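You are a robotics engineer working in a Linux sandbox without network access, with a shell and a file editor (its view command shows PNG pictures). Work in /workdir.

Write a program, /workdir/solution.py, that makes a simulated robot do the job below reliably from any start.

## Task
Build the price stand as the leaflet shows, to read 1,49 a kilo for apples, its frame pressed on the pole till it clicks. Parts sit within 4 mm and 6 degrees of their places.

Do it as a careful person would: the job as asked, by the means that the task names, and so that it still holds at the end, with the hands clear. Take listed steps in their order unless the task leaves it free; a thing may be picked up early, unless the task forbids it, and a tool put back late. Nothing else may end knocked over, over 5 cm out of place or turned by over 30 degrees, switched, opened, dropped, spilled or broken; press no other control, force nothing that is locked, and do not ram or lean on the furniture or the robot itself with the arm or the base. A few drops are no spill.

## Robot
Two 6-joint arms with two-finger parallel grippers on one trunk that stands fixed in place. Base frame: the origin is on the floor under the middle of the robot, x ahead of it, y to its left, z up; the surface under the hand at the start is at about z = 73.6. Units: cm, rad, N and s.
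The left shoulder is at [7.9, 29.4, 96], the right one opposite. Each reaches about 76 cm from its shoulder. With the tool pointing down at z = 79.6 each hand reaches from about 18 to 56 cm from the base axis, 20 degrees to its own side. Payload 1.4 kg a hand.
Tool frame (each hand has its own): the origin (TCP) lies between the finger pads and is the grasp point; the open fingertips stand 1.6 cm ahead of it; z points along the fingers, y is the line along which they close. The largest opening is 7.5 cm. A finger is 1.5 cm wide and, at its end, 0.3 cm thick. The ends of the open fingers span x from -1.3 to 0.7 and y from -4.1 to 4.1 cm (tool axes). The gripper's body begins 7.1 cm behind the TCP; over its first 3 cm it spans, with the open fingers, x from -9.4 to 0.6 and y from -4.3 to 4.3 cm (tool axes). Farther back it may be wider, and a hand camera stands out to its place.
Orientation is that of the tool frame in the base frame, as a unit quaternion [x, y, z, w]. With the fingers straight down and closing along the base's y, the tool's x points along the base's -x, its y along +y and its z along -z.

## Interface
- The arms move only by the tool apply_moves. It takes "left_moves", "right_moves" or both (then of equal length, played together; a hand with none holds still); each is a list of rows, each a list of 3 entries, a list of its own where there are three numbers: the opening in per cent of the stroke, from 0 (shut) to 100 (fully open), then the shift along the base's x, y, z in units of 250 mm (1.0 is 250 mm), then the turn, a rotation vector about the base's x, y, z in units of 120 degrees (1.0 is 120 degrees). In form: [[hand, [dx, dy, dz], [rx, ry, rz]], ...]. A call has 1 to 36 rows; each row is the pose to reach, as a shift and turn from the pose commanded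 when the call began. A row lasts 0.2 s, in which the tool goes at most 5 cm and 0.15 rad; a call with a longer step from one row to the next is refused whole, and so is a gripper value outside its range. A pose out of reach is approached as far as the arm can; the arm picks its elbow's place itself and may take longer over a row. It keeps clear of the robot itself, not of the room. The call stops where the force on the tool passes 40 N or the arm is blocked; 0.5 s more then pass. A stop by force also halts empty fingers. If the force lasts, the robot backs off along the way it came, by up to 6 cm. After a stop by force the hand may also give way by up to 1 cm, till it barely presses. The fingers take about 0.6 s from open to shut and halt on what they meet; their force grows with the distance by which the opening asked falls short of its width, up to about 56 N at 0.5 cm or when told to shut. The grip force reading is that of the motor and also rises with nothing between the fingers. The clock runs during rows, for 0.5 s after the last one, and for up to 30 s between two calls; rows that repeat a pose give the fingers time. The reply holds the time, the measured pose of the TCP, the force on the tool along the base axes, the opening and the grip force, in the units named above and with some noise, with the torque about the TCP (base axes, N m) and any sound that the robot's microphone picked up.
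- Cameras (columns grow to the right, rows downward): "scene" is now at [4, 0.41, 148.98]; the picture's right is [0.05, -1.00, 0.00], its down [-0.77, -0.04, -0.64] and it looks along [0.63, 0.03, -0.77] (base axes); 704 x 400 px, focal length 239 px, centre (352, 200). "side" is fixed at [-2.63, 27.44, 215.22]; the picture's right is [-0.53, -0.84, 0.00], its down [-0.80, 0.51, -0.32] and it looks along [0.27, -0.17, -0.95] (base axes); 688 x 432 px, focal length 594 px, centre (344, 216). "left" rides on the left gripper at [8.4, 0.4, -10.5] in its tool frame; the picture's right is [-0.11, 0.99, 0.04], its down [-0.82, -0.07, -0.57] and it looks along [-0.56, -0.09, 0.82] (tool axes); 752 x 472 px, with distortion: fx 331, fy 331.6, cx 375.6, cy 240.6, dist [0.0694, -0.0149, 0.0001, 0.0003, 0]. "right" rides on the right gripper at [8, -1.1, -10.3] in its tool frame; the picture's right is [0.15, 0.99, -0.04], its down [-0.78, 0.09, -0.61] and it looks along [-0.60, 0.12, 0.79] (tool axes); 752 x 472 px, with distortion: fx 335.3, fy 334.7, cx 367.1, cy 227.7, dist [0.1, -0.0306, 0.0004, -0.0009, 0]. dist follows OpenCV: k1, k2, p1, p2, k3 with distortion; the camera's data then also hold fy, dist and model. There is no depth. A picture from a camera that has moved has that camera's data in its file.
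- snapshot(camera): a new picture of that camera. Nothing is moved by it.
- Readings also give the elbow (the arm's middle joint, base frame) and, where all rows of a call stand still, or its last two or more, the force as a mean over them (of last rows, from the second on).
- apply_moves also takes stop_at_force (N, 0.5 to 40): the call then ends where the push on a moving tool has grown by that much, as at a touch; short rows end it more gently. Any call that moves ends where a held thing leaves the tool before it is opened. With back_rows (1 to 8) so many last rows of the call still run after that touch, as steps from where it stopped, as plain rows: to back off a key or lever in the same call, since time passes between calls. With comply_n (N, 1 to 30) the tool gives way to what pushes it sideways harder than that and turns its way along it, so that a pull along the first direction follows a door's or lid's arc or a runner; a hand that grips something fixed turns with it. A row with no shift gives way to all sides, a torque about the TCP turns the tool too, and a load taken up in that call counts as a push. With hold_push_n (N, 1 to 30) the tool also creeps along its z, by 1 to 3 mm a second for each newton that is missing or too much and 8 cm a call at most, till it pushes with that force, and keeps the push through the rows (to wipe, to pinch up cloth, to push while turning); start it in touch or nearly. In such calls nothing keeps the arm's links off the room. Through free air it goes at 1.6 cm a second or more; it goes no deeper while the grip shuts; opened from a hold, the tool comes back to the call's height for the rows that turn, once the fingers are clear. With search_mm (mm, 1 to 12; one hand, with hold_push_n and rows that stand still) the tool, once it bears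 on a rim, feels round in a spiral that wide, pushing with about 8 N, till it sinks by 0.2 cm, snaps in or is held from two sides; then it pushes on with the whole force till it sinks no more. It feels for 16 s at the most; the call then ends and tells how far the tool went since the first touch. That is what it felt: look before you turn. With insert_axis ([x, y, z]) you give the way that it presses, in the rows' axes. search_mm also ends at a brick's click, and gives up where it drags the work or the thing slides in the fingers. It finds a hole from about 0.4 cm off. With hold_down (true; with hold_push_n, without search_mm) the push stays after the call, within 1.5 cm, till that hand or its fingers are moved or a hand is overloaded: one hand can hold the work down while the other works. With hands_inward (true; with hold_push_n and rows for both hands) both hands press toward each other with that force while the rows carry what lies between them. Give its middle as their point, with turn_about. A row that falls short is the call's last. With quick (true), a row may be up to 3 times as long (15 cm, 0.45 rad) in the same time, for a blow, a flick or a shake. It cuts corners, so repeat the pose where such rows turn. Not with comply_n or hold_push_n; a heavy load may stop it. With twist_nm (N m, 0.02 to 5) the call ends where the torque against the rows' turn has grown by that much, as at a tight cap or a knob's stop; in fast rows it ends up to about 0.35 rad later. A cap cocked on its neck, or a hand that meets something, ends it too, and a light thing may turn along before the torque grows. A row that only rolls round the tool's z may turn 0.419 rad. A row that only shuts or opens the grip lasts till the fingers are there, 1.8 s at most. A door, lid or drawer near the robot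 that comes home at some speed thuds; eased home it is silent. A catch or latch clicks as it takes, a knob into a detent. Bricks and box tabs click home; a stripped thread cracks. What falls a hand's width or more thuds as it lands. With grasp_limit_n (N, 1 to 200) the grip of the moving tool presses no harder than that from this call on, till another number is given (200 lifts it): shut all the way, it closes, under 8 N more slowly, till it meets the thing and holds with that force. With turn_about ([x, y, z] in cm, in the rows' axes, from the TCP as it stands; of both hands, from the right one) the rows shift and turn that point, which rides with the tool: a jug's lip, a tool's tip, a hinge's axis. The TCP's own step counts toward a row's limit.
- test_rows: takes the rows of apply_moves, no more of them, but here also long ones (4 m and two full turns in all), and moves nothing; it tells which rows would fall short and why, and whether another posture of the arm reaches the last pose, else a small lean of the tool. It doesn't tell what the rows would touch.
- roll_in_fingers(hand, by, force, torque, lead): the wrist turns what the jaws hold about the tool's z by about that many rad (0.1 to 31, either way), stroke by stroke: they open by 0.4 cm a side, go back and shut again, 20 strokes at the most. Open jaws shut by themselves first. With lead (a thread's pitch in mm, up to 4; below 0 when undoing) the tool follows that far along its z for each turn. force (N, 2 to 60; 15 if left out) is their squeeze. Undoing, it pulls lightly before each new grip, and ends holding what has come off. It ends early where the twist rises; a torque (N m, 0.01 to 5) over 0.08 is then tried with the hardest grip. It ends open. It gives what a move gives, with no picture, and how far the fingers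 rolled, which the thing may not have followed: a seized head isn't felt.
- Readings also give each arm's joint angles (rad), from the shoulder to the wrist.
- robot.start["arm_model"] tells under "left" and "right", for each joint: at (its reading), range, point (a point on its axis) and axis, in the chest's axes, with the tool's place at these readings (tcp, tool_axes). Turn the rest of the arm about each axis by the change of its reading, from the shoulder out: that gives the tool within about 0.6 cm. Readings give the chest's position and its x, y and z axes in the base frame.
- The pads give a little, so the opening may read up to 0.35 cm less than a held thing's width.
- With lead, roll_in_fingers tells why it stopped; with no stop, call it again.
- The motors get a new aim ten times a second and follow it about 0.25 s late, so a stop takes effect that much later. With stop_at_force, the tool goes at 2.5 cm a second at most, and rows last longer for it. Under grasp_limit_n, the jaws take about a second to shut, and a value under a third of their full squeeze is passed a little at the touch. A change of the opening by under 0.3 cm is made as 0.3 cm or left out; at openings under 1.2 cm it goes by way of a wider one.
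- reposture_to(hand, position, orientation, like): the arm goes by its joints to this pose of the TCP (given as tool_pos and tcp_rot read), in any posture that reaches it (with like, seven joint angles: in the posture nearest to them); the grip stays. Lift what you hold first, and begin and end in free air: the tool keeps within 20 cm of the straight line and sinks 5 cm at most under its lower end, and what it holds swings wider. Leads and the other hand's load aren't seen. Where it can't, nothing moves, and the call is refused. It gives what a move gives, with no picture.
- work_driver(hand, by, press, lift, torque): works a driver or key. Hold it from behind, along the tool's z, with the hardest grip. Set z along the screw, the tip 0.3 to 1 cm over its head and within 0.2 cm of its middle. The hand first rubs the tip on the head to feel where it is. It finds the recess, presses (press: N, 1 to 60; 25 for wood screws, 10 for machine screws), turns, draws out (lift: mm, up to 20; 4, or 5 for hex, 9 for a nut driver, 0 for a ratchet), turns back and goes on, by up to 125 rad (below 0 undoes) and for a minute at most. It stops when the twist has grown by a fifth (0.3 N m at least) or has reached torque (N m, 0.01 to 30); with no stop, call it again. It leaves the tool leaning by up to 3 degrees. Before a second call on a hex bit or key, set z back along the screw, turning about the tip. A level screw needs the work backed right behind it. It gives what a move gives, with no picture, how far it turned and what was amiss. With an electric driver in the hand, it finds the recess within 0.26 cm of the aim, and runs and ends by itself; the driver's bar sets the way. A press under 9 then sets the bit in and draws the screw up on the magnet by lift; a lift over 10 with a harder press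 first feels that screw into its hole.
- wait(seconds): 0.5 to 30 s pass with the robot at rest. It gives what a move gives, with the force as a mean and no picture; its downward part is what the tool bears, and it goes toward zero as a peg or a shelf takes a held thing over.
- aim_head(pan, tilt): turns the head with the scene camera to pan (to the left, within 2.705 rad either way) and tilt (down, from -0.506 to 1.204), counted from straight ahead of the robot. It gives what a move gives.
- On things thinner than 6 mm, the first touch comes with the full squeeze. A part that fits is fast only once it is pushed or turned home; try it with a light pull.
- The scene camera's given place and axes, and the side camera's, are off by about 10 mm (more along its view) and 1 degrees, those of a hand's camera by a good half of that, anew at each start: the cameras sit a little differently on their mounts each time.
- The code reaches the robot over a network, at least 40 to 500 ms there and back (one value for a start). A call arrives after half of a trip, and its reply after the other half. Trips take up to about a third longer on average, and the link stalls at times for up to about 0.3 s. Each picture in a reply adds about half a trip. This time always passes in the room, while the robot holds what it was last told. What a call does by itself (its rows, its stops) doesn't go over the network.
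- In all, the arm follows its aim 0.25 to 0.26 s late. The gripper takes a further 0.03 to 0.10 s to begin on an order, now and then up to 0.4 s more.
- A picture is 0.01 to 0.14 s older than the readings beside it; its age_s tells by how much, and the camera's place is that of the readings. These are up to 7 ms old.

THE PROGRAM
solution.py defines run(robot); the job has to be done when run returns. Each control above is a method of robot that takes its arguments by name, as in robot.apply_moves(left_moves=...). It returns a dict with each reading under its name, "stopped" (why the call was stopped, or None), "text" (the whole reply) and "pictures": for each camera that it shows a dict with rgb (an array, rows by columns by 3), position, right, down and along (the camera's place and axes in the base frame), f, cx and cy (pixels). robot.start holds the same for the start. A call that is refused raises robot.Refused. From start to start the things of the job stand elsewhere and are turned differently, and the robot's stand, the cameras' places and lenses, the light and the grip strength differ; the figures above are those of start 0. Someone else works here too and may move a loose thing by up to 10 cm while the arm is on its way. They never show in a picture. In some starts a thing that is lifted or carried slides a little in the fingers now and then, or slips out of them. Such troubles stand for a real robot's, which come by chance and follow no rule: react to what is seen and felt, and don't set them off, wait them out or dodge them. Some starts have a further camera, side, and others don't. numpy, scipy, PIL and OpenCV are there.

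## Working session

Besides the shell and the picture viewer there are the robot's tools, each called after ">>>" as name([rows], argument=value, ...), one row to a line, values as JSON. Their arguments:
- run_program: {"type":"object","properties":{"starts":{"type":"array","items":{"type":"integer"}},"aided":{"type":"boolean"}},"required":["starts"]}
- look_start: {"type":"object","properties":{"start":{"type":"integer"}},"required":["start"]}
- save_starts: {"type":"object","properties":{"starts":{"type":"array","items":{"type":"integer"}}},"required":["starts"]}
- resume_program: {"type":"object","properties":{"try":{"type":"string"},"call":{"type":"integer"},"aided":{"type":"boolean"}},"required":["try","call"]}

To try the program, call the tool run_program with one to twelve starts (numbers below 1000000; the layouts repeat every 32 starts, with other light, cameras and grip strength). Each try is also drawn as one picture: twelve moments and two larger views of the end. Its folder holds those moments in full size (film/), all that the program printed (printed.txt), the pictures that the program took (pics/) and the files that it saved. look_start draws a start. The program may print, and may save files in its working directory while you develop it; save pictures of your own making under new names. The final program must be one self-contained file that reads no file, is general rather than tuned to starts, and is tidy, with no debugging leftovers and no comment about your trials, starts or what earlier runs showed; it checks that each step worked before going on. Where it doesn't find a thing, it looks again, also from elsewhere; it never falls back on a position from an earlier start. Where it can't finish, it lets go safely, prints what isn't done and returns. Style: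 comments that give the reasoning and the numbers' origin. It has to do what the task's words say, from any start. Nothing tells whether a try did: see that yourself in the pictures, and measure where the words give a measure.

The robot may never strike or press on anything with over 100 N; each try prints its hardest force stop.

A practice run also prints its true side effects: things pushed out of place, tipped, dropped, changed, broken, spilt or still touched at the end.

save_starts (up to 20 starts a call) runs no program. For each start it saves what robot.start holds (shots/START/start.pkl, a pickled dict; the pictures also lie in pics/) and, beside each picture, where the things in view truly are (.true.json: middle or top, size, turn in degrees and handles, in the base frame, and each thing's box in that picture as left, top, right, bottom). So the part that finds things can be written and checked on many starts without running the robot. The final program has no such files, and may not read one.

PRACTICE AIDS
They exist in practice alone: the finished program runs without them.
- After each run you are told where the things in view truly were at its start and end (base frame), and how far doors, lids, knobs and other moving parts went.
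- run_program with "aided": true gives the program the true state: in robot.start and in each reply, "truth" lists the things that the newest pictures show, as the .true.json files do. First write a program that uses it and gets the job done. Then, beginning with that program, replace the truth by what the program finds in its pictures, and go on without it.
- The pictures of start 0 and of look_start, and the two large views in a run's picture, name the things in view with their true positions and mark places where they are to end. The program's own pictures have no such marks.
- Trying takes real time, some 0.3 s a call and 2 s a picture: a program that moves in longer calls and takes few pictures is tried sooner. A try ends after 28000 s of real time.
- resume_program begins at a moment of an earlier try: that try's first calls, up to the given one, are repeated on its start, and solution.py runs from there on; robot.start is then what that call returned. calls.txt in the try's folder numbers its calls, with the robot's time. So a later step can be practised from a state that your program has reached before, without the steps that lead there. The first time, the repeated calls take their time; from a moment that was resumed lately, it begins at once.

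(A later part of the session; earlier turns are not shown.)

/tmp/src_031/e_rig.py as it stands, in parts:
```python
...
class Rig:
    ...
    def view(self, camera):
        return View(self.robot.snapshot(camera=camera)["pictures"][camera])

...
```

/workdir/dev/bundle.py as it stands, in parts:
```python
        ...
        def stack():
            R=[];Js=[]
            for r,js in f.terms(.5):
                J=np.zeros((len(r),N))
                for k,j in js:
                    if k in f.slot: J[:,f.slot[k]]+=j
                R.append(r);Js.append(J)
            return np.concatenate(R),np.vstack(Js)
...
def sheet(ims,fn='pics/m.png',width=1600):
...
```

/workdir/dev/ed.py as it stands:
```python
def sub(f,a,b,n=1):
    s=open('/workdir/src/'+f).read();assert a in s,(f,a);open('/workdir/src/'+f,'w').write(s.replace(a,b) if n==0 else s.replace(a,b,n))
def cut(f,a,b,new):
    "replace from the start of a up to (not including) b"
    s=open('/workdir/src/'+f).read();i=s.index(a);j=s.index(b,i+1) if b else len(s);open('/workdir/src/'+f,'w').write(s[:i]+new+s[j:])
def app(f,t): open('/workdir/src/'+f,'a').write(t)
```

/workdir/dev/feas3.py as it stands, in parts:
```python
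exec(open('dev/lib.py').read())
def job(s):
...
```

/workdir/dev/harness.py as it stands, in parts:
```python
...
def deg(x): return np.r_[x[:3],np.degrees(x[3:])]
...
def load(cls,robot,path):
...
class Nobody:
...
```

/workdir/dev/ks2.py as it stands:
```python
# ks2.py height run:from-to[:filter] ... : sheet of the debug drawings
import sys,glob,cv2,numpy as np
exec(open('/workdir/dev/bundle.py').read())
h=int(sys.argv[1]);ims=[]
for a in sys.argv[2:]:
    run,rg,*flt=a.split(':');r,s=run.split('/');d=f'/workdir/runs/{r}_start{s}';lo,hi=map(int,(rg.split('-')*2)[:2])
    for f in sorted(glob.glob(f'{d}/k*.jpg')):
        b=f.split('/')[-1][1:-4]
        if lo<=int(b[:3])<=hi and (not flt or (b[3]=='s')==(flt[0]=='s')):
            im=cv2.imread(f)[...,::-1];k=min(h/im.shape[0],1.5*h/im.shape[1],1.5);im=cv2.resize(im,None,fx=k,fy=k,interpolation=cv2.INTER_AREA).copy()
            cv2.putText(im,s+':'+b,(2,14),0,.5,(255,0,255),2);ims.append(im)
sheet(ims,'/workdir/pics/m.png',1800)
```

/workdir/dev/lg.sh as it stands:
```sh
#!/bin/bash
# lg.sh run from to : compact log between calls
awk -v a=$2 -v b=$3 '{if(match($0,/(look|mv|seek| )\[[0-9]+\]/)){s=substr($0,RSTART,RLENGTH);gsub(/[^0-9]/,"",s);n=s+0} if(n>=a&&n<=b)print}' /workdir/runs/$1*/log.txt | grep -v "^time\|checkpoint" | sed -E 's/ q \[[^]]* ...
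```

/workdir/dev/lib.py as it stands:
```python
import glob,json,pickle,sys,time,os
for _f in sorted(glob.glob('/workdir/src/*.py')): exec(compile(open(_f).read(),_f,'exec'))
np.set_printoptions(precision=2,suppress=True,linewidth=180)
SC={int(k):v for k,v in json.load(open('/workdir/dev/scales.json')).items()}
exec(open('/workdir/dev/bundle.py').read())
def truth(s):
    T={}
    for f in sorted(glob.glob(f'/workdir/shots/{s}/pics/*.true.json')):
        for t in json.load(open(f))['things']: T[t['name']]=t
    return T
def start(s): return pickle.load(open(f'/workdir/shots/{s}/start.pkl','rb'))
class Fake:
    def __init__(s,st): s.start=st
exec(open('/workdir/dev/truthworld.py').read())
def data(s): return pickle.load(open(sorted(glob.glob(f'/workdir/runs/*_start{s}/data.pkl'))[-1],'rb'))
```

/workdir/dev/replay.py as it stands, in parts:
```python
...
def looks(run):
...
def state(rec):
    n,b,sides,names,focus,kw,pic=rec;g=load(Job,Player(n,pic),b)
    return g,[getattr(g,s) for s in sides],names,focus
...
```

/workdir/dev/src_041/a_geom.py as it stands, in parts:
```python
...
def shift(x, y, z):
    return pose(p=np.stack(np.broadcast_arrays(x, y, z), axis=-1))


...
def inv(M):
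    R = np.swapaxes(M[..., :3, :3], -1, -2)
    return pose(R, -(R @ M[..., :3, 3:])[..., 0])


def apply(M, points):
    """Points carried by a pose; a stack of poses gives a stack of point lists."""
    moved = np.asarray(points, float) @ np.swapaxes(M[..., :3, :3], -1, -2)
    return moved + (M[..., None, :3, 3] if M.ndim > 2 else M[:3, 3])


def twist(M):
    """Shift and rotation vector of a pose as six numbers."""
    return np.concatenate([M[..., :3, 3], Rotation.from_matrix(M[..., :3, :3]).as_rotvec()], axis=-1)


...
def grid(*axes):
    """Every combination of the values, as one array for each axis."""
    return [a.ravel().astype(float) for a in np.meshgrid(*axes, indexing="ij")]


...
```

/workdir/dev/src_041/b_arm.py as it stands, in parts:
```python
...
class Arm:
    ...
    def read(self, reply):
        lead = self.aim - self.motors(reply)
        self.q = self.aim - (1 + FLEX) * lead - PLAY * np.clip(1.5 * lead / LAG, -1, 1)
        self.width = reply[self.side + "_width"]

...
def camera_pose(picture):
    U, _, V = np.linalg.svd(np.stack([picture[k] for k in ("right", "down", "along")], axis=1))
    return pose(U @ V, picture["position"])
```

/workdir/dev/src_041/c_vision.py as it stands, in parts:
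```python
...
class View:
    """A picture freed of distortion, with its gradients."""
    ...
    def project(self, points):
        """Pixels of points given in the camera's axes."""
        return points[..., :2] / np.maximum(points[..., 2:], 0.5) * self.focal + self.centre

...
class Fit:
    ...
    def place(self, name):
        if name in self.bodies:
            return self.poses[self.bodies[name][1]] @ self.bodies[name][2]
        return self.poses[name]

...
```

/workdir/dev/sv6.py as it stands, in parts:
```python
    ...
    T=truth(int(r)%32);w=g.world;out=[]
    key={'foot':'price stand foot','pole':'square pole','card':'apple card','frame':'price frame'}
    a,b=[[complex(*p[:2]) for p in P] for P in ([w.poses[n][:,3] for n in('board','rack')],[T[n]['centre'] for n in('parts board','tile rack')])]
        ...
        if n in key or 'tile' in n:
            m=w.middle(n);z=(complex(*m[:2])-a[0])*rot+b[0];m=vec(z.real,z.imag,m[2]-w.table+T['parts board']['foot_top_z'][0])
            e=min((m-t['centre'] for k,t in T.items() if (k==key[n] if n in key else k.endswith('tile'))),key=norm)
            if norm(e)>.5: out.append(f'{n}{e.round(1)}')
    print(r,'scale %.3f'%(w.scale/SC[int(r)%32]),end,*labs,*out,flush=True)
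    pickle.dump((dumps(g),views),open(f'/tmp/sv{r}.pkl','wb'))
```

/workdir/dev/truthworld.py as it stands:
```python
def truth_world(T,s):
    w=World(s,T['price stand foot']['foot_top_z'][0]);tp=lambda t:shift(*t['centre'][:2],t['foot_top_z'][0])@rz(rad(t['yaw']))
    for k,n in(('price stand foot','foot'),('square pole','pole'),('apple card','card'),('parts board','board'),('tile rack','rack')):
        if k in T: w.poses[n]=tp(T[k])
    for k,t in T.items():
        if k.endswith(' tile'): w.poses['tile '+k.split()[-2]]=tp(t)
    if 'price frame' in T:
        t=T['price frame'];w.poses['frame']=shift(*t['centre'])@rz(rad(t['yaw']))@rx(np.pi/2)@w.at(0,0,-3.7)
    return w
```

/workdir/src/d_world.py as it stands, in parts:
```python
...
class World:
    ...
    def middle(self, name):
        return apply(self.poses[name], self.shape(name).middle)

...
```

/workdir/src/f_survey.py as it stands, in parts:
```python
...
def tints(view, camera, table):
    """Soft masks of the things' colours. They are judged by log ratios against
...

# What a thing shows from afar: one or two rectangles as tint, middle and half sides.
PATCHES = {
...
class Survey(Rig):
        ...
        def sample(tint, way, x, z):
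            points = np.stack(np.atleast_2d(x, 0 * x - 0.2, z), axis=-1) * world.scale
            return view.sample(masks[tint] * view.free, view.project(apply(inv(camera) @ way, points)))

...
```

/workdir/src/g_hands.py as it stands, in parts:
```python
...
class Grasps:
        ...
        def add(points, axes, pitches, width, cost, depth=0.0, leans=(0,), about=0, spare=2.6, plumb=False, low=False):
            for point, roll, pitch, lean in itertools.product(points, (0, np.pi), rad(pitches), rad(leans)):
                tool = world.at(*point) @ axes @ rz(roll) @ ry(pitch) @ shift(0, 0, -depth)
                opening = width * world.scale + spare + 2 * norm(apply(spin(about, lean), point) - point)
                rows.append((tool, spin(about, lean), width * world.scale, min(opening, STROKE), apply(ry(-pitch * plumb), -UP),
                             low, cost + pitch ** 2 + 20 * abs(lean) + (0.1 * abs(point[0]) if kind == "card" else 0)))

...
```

View /workdir/pics/m.png

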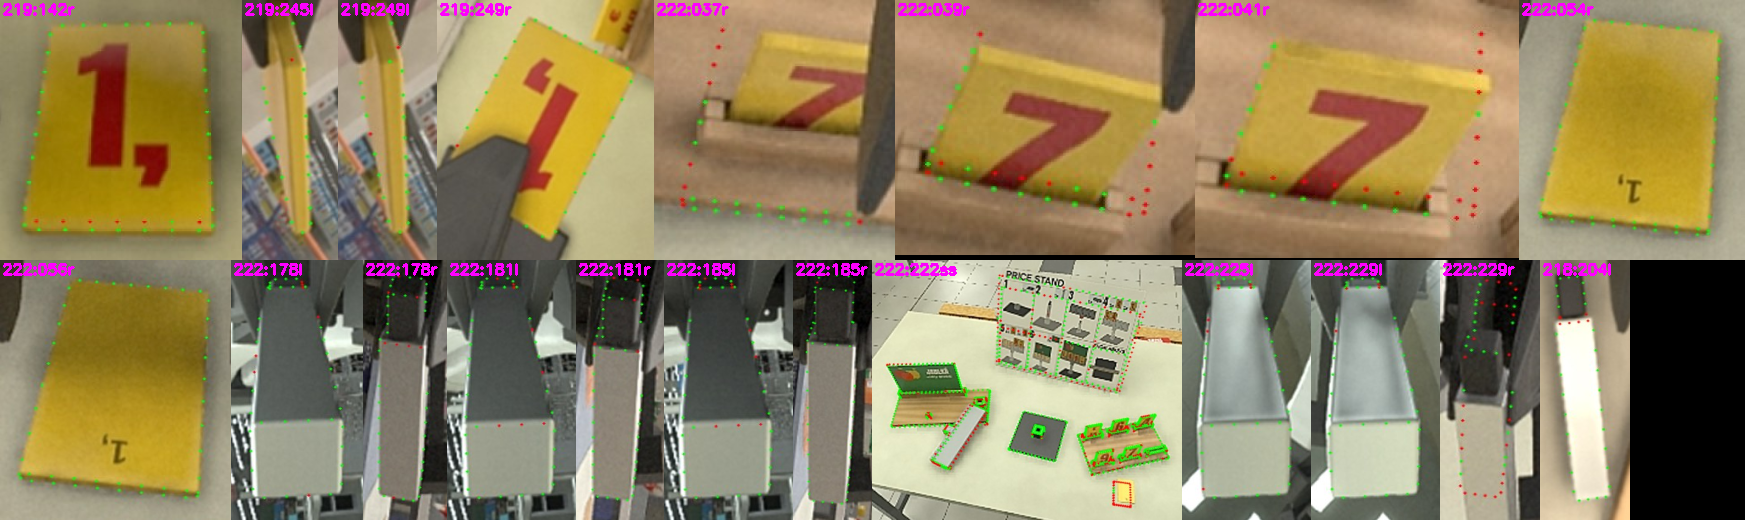

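```bash
cd /workdir; cat > dev/raw.py <<'E'
# raw.py height run/start:call ... : raw pictures at looks, with the state
exec(open('/workdir/dev/replay.py').read())
h=int(sys.argv[1]);ims=[]
for a in sys.argv[2:]:
    run,n=a.split(':');r,s=run.split('/');L=looks(f'{r}_start{s}');rec=L[int(n)];g,arms,names,focus=state(rec)
    for k,arm in enumerate(arms):
        im=cv2.imread(rec[-1][rec[0]+k+1])[...,::-1];im=cv2.resize(im,None,fx=h/472,fy=h/472,interpolation=cv2.INTER_AREA).copy()
        cv2.putText(im,f'{s}:{n}{arm.side[0]}',(2,14),0,.5,(255,0,255),2);ims.append(im)
        if focus: M=inv(g.place(focus[0]))@arm.tool;print(a,arm.side,'held',arm.held,'w %.2f'%arm.width,'tool in part',M[:3,3],'z',M[:3,2],'y',M[:3,1],'part mid',g.world.middle(focus[0])-[0,0,g.world.table],'scale %.3f'%g.world.scale,'mount',deg(twist(inv(arm.given_mount)@arm.mount)))
sheet(ims,'/workdir/pics/m.png',1800)
E
python3 dev/raw.py 370 042/219:142 042/222:56 042/218:204 042/222:185 042/222:139; python3 -c "
import json;S=json.load(open('dev/scales.json'));print({k:S.get(k) for k in ('27','30','26','219','222')})"; dev/lg.sh 042_start222 135 150 150 | grep -v cand
```

```text
042/219:142 right held None w 5.17 tool in part [ 0.02 -2.57  1.56] z [ 0.01  1.   -0.  ] y [-1.    0.01 -0.  ] part mid [ 39.39 -23.08   0.37] scale 0.954 mount [-0.79  0.01  0.54 -0.34 -0.35 -0.2 ]
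042/222:56 right held None w 5.57 tool in part [-0.13  2.8   2.81] z [-0.01 -1.   -0.01] y [-1.    0.01 -0.  ] part mid [ 33.63 -17.3    0.2 ] scale 1.049 mount [-0.11  0.18 -0.23 -0.08 -0.06 -1.15]
042/218:204 left held None w 3.12 tool in part [0.23 3.17 7.99] z [ 0.01 -0.71 -0.7 ] y [ 1.    0.03 -0.02] part mid [45.02 20.38  0.53] scale 0.954 mount [-0.16  0.45 -1.01  0.18  0.53  0.43]
042/222:185 right held None w 4.07 tool in part [ 0.49 -0.05  5.96] z [ 0.01 -0.26 -0.97] y [1.   0.   0.01] part mid [31.75 -5.76 33.15] scale 1.049 mount [-0.11  0.18 -0.23 -0.08 -0.06 -1.15]
042/222:185 left held pole w 1.36 tool in part [-0.02 -1.15  5.71] z [0.   0.86 0.51] y [-1.    0.    0.01] part mid [31.75 -5.76 33.15] scale 1.049 mount [-0.01 -0.51 -0.17  0.44  0.22  0.22]
{'27': 0.9481006647673316, '30': 1.0381291547958214, '26': 0.945014245014245, '219': None, '222': None}
 look[135] l S[0.7] pole:0.7 dl[-0.0 0.0 0.0 0.1 -0.0 -0.0] d_pole[0.0 -0.1 -0.0 -0.3 -0.4 1.2]
 mv[136] l settle 0.6 miss [0.0 0.0 -0.0] F [-4.9, 1.3, 0.9]
 mv[137] l trace 3.4 miss [-0.0 -0.1 0.2] F [-5.9, 0.5, 3.7]
 look[138] l S[0.8] pole:0.8 dl[-0.0 0. 0. 0.0 0.0 -0.0] d_pole[0.0 0.0 -0.0 0.3 -0.1 0.8]
 mv[139] l settle 0.3 miss [0.0 -0.0 0.3] F [-4.5, 0.3, 4.5]
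 mv[140] l settle 0.3 miss [0.1 -0.0 0.3] F [-3.9, 1.1, 4.4]
 mv[141] l settle 0.4 miss [0.1 -0.0 0.3] F [-2.7, -0.3, 4.3]
 mv[142] l settle 0.4 miss [0.1 -0.0 0.3] F [-4.0, 0.0, 4.5]
 mv[143] l settle 0.4 miss [0.1 -0.0 0.3] F [-4.1, -0.4, 7.1]
 mv[145] l grip 0.0 miss [-0.2 0.2 -0.0] F [0.0, -0.8, 2.3]
 [146] apply_moves: NOTE ['stopped in row 11 (left hand): the held thing left the tool; the commanded pose is now the measured one']
Trouble with the x: the left arm was stopped (stopped in row 11 (left hand): the held thing left the tool; the commanded pose is now the measured one)
 mv[149] l grip 0.0 miss [0. 0. 0.] F [0.0, 0.0, 0.1]
 mv[150] l trace 5.0 miss [0.1 0.1 0.0] F [3.6, -1.2, -0.7]Traceback (most recent call last):
  File "/workdir/dev/raw.py", line 5, in <module>
    run,n=a.split(':');r,s=run.split('/');L=looks(f'{r}_start{s}');rec=L[int(n)];g,arms,names,focus=state(rec)
                                                                       ~^^^^^^^^
KeyError: 139
```

View /workdir/pics/m.png

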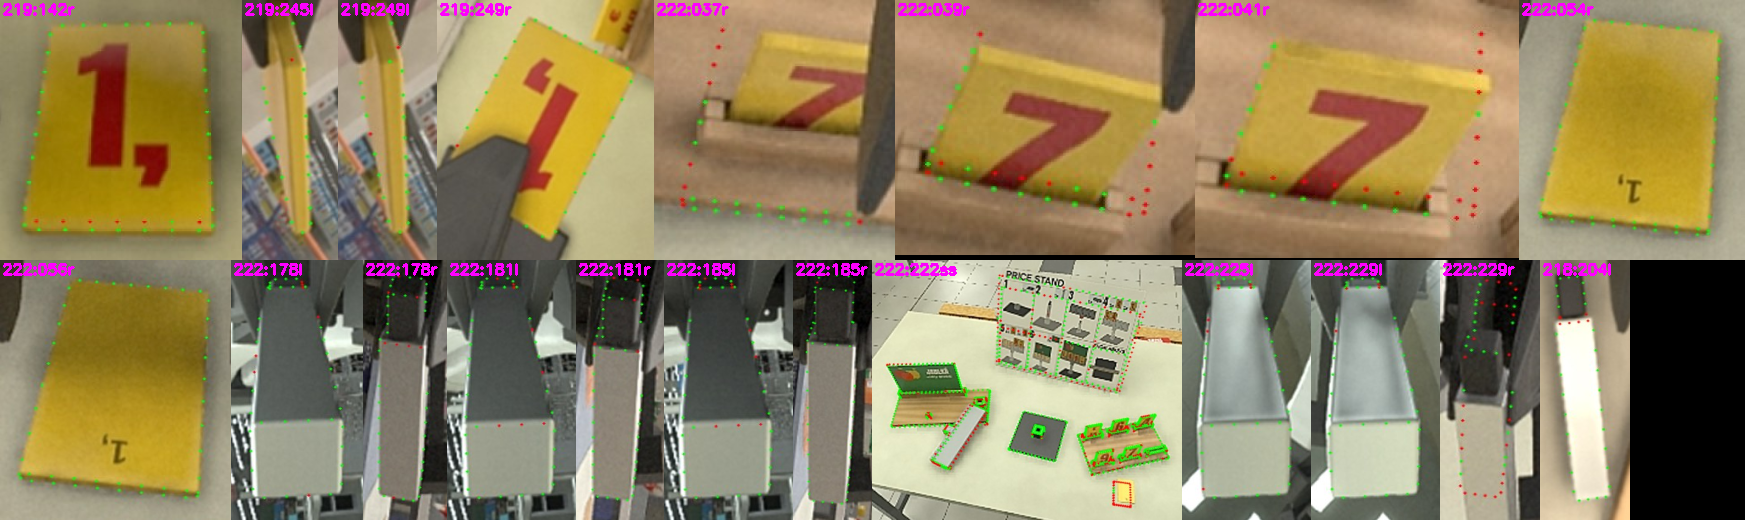

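```bash
cd /workdir; python3 dev/raw.py 370 042/219:142 042/222:56 042/218:204 042/222:185 042/222:138 | tail -1
```

```text
042/222:138 left held None w 3.29 tool in part [ 0.13 -1.14  0.97] z [0.   0.87 0.49] y [-1.  0.  0.] part mid [58.97 20.4   0.77] scale 1.049 mount [-0.01 -0.51 -0.17  0.44  0.22  0.22]
```

View /workdir/pics/m.png

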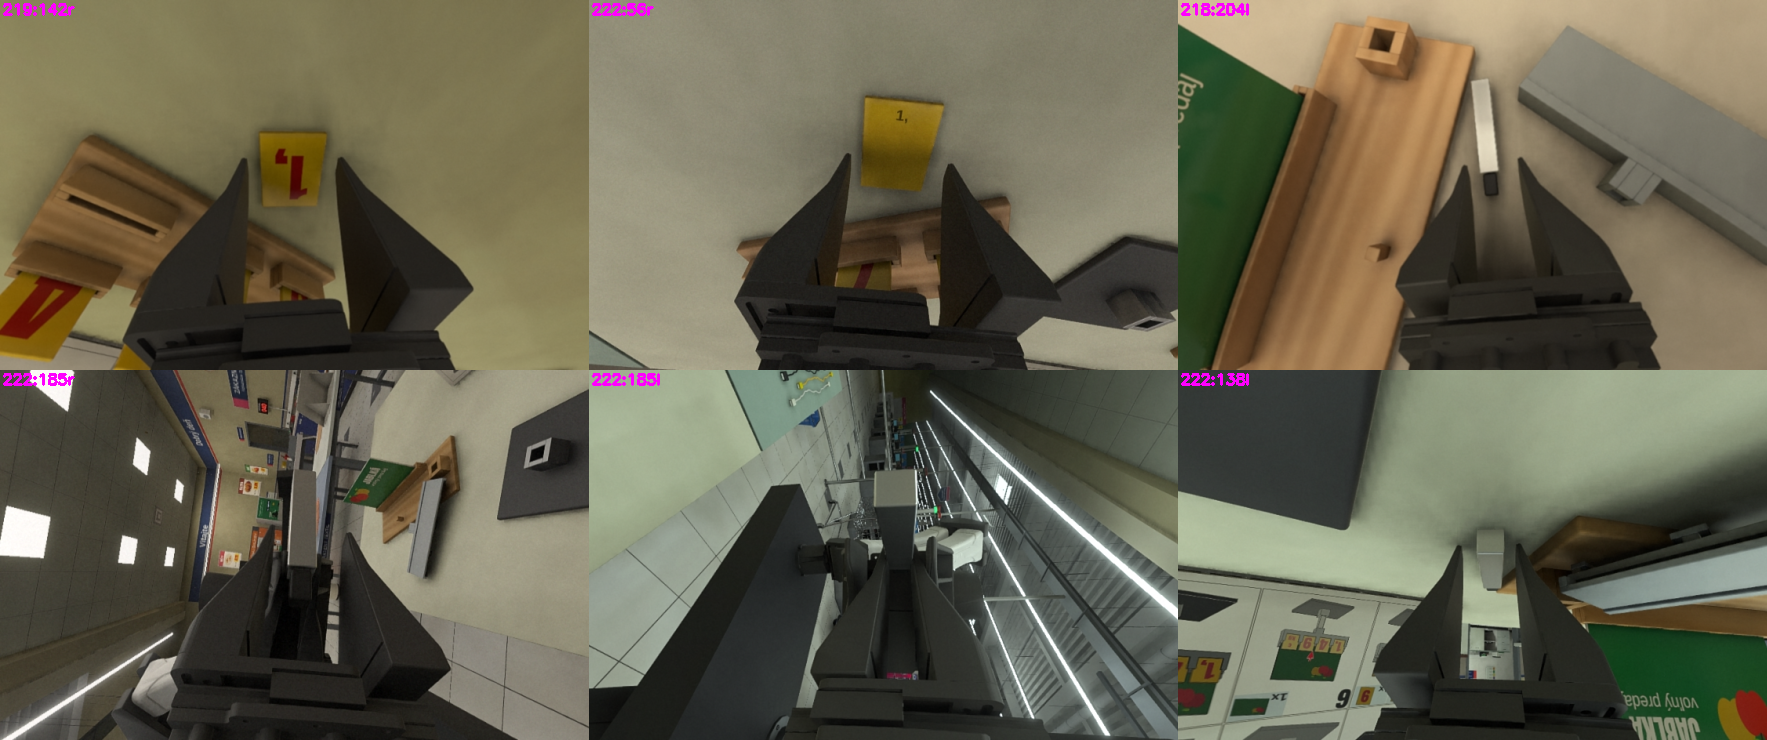

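```bash
cd /workdir; dev/lg.sh 042_start222 30 52 170 | grep -v "cand\|mv\|seek.* \(foot\|board\|rack\)"; python3 dev/ks2.py 280 042/222:30-48:s  042/221:28-38:s 042/221:83-94:s 042/220:116 042/221:152
```

```text
 look[33] r S[0.6] foot:0.0 board:0.0 rack:0.6 dr[-0. 0.0 -0.3 1.3 0.9 -0.3]
 seek[33] tile one right True 0.8s table
 figure tile one right None
 look[35] r S[0.7] foot:0.0 board:0.0 rack:0.7 dr[0.0 0.0 -0.1 0.2 0.3 0.0]
 seek[35] tile one right True 1.1s table
 figure tile one right back
 look[37] r S[0.52, 0.5] one:0.5 dr[1.8 0.4 1.0 -1.4 4.0 0.5] d_tile one[-0.1 0.4 0.8 -0.2 0.2 -0.5]
 look[39] r S[0.51, 0.5] one:0.5 dr[0.7 0.4 0.5 -0.7 1.3 -1.1] d_tile one[-0.3 0.6 0.5 -0.2 -3.9 1.5]
 look[41] r S[0.4, 0.4] one:0.4 dr[0. 0. 0. 0. 0. 0.] d_tile one[0. 0. 0. 0. 0. 0.]
Trouble with the x: the tile one can't be seen where expected
 look[46] r S[0.8] foot:0.9 board:0.0 rack:0.7 dr[-1.0 -1.0 -0.1 3.4 -1.7 0.0]
 seek[46] tile one right True 0.9s table
 figure tile one right None
 look[48] r S[0.7] foot:0.9 board:0.6 rack:0.7 dr[-0.6 0.2 -0.4 0.9 -1.5 0.2]
 seek[48] tile one right True 0.8s table
 figure tile one right None
 look[50] r S[0.7] foot:0.0 board:0.0 rack:0.7 dr[0.2 -0.4 -0.3 1.0 1.3 1.0]
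 seek[50] tile one right True 1.0s table
 figure tile one right back
 look[52] r S[0.8] one:0.8 dr[-0.0 -0.1 -0.2 -0.1 -1.0 -0.1] d_tile one[-0.0 -0.1 0.0 -1.0 -0.5 0.4]
```

View /workdir/pics/m.png

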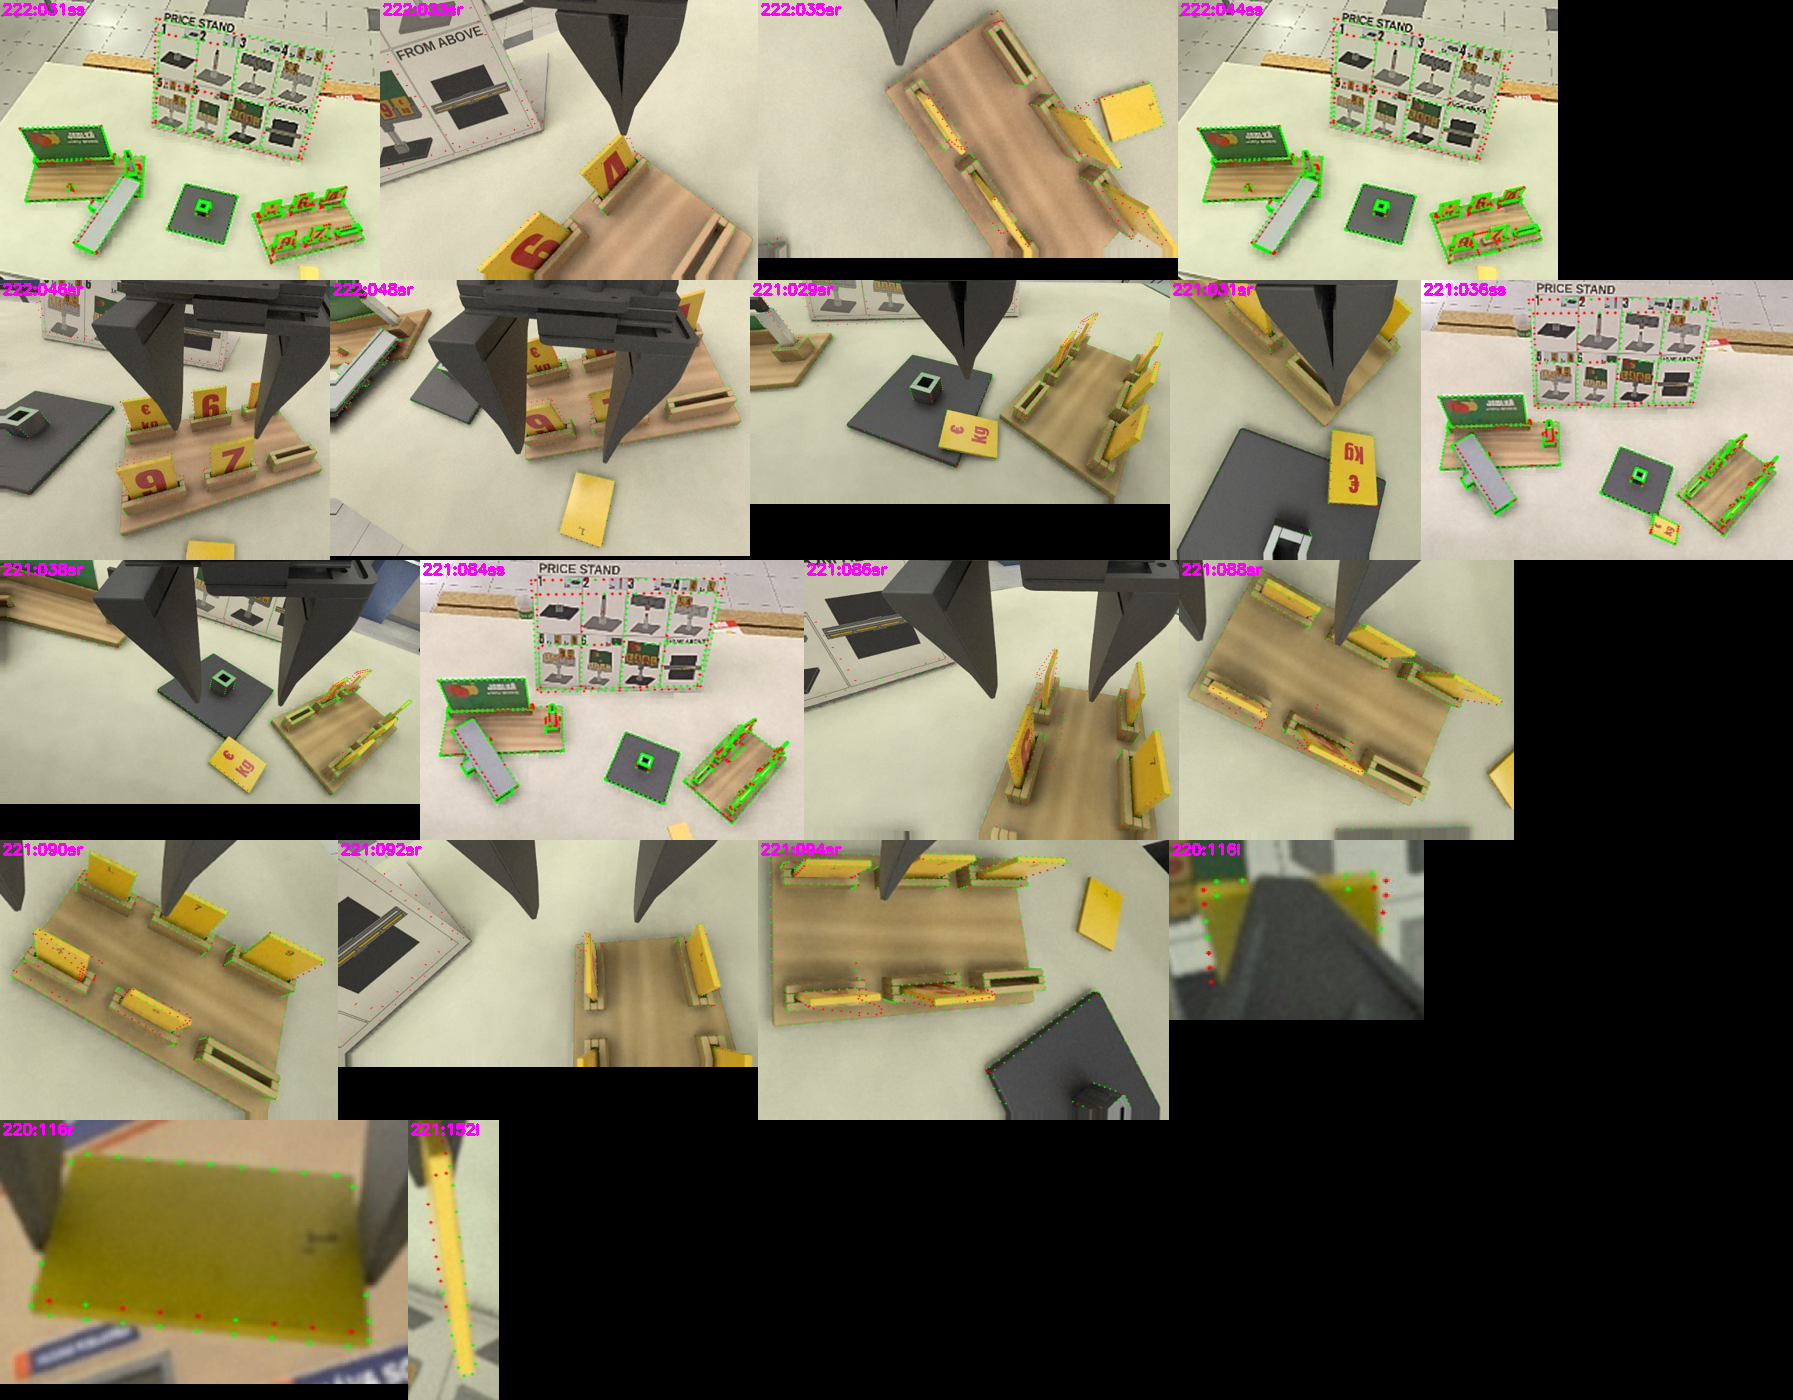

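```bash
cd /workdir; dev/lg.sh 042_start221 84 84 170 | grep "cand tile"| cut -c16-; echo; dev/lg.sh 042_start222 31 31 170 | grep "cand tile" | cut -c15-; cat > /tmp/edge.py <<'E'
exec(open('dev/lib.py').read())
ims=[]
for s in range(32):
    st=start(s);p=st['pictures']['scene'];v=View(p);C=camera_pose(p);T=truth(s);z=T['price stand foot']['foot_top_z'][0]
    x,y=np.meshgrid(np.arange(42,10,-1/3),np.arange(45,-45,-1/3),indexing='ij')
    im=v.sample(v.rgb,v.project(apply(inv(C),np.stack([x,y,0*x+z],-1)))).copy()
    for X in (20,25,30): im[int((42-X)*3),::4]=(255,0,0)
    cv2.putText(im,str(s),(2,14),0,.5,(255,0,255),2);ims.append(im)
sheet(ims,'pics/m.png',1650)
E
python3 /tmp/edge.py
```

```text
 [46.9 -28.4 74.5] yaw -50 up 1.0 col 0.5 edge 0.62
 [48.0 -31.5 74.5] yaw -58 up 1.0 col 0.5 edge 0.49
 [44.7 -29.0 74.5] yaw 172 up 1.0 col 0.5 edge 0.53
 [45.2 -28.6 74.7] yaw -133 up 0.0 col 0.5 edge 0.69
 [52.0 -35.0 75.5] yaw -132 up 0.0 col 0.4 edge 0.65
 [44.8 -28.3 74.8] yaw -131 up 0.0 col 0.5 edge 0.66
 [45.4 -30.6 74.8] yaw -131 up 0.3 col 0.4 edge 0.51
 [50.1 -33.2 74.7] yaw -130 up 0.4 col 0.4 edge 0.60
 [48.5 -31.5 74.6] yaw -128 up 0.4 col 0.4 edge 0.51
 [44.2 -27.7 76.2] yaw -134 up -0.0 col 0.5 edge 0.55
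 [47.9 -31.3 75.4] yaw -135 up -0.0 col 0.4 edge 0.49
 [49.5 -30.1 74.8] yaw -118 up 0.0 col 0.5 edge 0.31
 [44.3 -25.9 76.2] yaw 130 up -0.0 col 0.5 edge 0.59
 [48.8 -31.4 77.1] yaw -77 up 0.0 col 0.4 edge 0.62
 [43.2 -32.2 77.2] yaw -81 up 0.0 col 0.5 edge 0.40

 [33.0 -15.8 74.4] yaw -155 up 1.0 col 0.3 edge 0.23
 [51.2 -16.3 75.5] yaw -65 up 1.0 col 0.3 edge 0.71
 [40.8 -13.1 75.5] yaw -158 up 1.0 col 0.5 edge 0.31
 [48.9 -20.3 75.7] yaw -117 up 0.0 col 0.5 edge 0.33
 [56.0 -25.3 76.2] yaw -129 up 0.0 col 0.5 edge 0.54
 [49.2 -24.5 75.8] yaw -52 up 0.0 col 0.4 edge 0.28
 [52.3 -20.9 75.6] yaw -165 up 0.4 col 0.5 edge 0.56
 [36.0 -17.7 74.7] yaw -99 up 0.4 col 0.3 edge 0.64
 [51.7 -13.4 75.2] yaw -178 up 0.4 col 0.5 edge 0.57
 [48.2 -24.6 76.7] yaw -68 up 0.0 col 0.5 edge 0.44
 [56.6 -25.0 77.4] yaw -103 up 0.1 col 0.5 edge 0.61
 [52.2 -20.6 76.9] yaw -164 up 0.0 col 0.5 edge 0.58
 [45.6 -18.0 77.6] yaw 32 up -0.0 col 0.4 edge 0.42
 [51.7 -18.6 77.5] yaw -148 up 0.0 col 0.4 edge 0.36
 [51.3 -18.2 80.3] yaw -107 up 0.0 col 0.3 edge 0.54
```

View /workdir/pics/m.png

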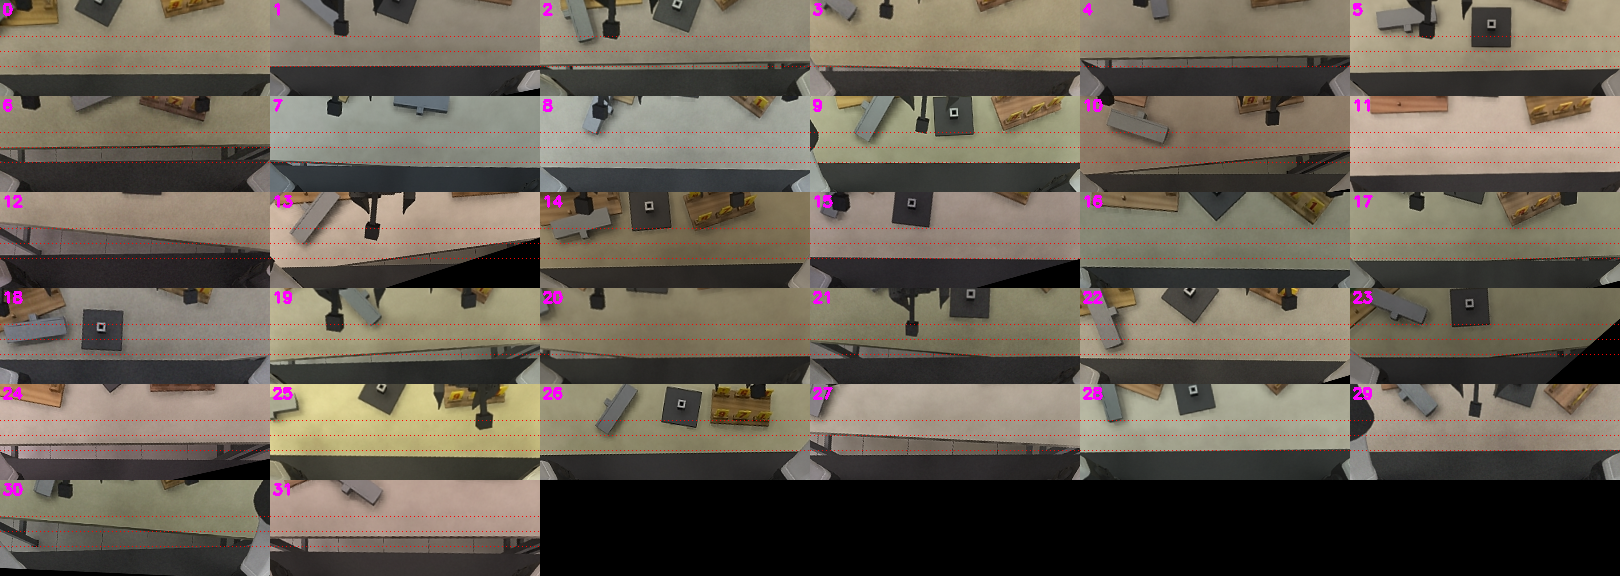

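```bash
cd /workdir; cat dev/sv5.py; cat dev/AB; cat > /tmp/edge2.py <<'E'
exec(open('dev/replay.py').read())
ims=[];seen=set();D=[]
for d in sorted(glob.glob('runs/0[34]*'))[::-1]:
    s=int(d.split('start')[1]);f=[x for x in glob.glob(d+'/state_before_*.pkl') if 'survey' not in x]
    if s in seen or not f or not os.path.exists(d+'/state_before_survey.pkl'): continue
    P=[p for p in sorted(glob.glob(d+'/pics/*_scene.png')) if '/000_' not in p]
    try: g=load(Job,Nobody(),f[0])
    except Exception: continue
    seen.add(s);p=json.load(open(P[0][:-3]+'json'));p['rgb']=cv2.imread(P[0])[...,::-1];v=View(p);C=camera_pose(p)@g.head_error
    D.append((s,p,C,g.world.table))
pickle.dump(D,open('/tmp/heads.pkl','wb'));print(len(D),sorted(set(d[0]%32 for d in D)))
E
python3 /tmp/edge2.py
```

```text
# offline test of find_plates on the recorded head pictures
exec(open('dev/sv3.py').read().split("if __name__")[0])
def planar(w,T):
    key={'foot':'price stand foot','board':'parts board','rack':'tile rack'}
    A=np.array([complex(*w.poses[n][:2,3]) for n in key]);B=np.array([complex(*T[k]['centre'][:2]) for k in key.values()])
    a,b=A-A.mean(),B-B.mean();c=np.vdot(a,b)/np.vdot(a,a);return abs(a*c-b),1/abs(c)
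def head(r):
    L=looks('*start'+r);k=sorted(L)[0];g=state(L[k])[0];P=L[k][-1]
    g.world,g.head_error=World(1.0,TABLE),np.eye(4)
    for a in g.arms: a.q=PARKED[a.side]
    return g,{'scene':pic(P[max(c for c in P if c<k)])}
if __name__=='__main__':
  for r in [a for a in sys.argv[1:] if a[0]!='-']:
    g,views=head(r);t=time.time()
    try: g.find_plates(views)
    except Trouble as e: print(r,e);continue
    f=g.scene(list(g.world.poses),views);f.match(2);e,s=planar(g.world,truth(int(r)%32))
    print(r,'%.0fs scale %.3f spread %.3f'%(time.time()-t,g.world.scale/SC[int(r)%32],s),e,[round(float(f.quality(n)[0]),2) for n in PLATES],flush=True)
A="128 129 130 131 132 133 134 135 136 137 138 139 141"; B="142 171 172 175 176 177 178 179 180 181 182 183 184"
34 [0, 1, 2, 3, 4, 5, 6, 7, 8, 9, 10, 11, 12, 13, 14, 15, 16, 17, 18, 19, 20, 21, 22, 23, 24, 25, 26, 27, 28, 29, 30, 31]
```

```bash
cd /workdir; python3 - <<'E'
exec(open('dev/ed.py').read())
f='f_survey.py'
sub(f,"# What a thing shows from afar",'''def find_brink(view, camera, table):
    """The table's near edge as x at y = 0 and a slope: the farthest line along most
    of which the top gives way to something darker, be it the robot's platform."""
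    light, y = tints(view, camera, table)["light"], np.arange(-30, 31)
    lines = np.transpose(grid(np.arange(15, 40, 0.25), np.arange(-0.25, 0.25, 0.01)))
    x = lines[:, :1] + lines[:, 1:] * y
    top, beyond = (view.sample(light, view.project(apply(inv(camera), shift(x + dx, y, table)[..., :3, 3]))) for dx in (0.6, -0.3))
    share = np.mean((top > -0.25) & (beyond < top - 0.1), axis=1)
    return lines[np.argmax(share + 0.3 * lines[:, 0] * (share > min(0.65, 0.8 * share.max())))]


# What a thing shows from afar''')
E
cat > /tmp/edge3.py <<'E'
exec(open('dev/lib.py').read())
ims=[]
for s,p,C,z in sorted(pickle.load(open('/tmp/heads.pkl','rb')),key=lambda d:d[0]%32):
    v=View(p);a,b=find_brink(v,C,z)
    x,y=np.meshgrid(np.arange(42,10,-1/3),np.arange(45,-45,-1/3),indexing='ij')
    im=v.sample(v.rgb,v.project(apply(inv(C),np.stack([x,y,0*x+z],-1)))).copy()
    for j in range(0,270,8): im[int((42-a-b*y[0,j])*3),j:j+2]=(255,0,0)
    cv2.putText(im,f'{s%32} {a}',(2,14),0,.5,(255,0,255),2);ims.append(im)
sheet(ims,'pics/m.png',1650)
E
python3 /tmp/edge3.py
```

```text
(no output)
```

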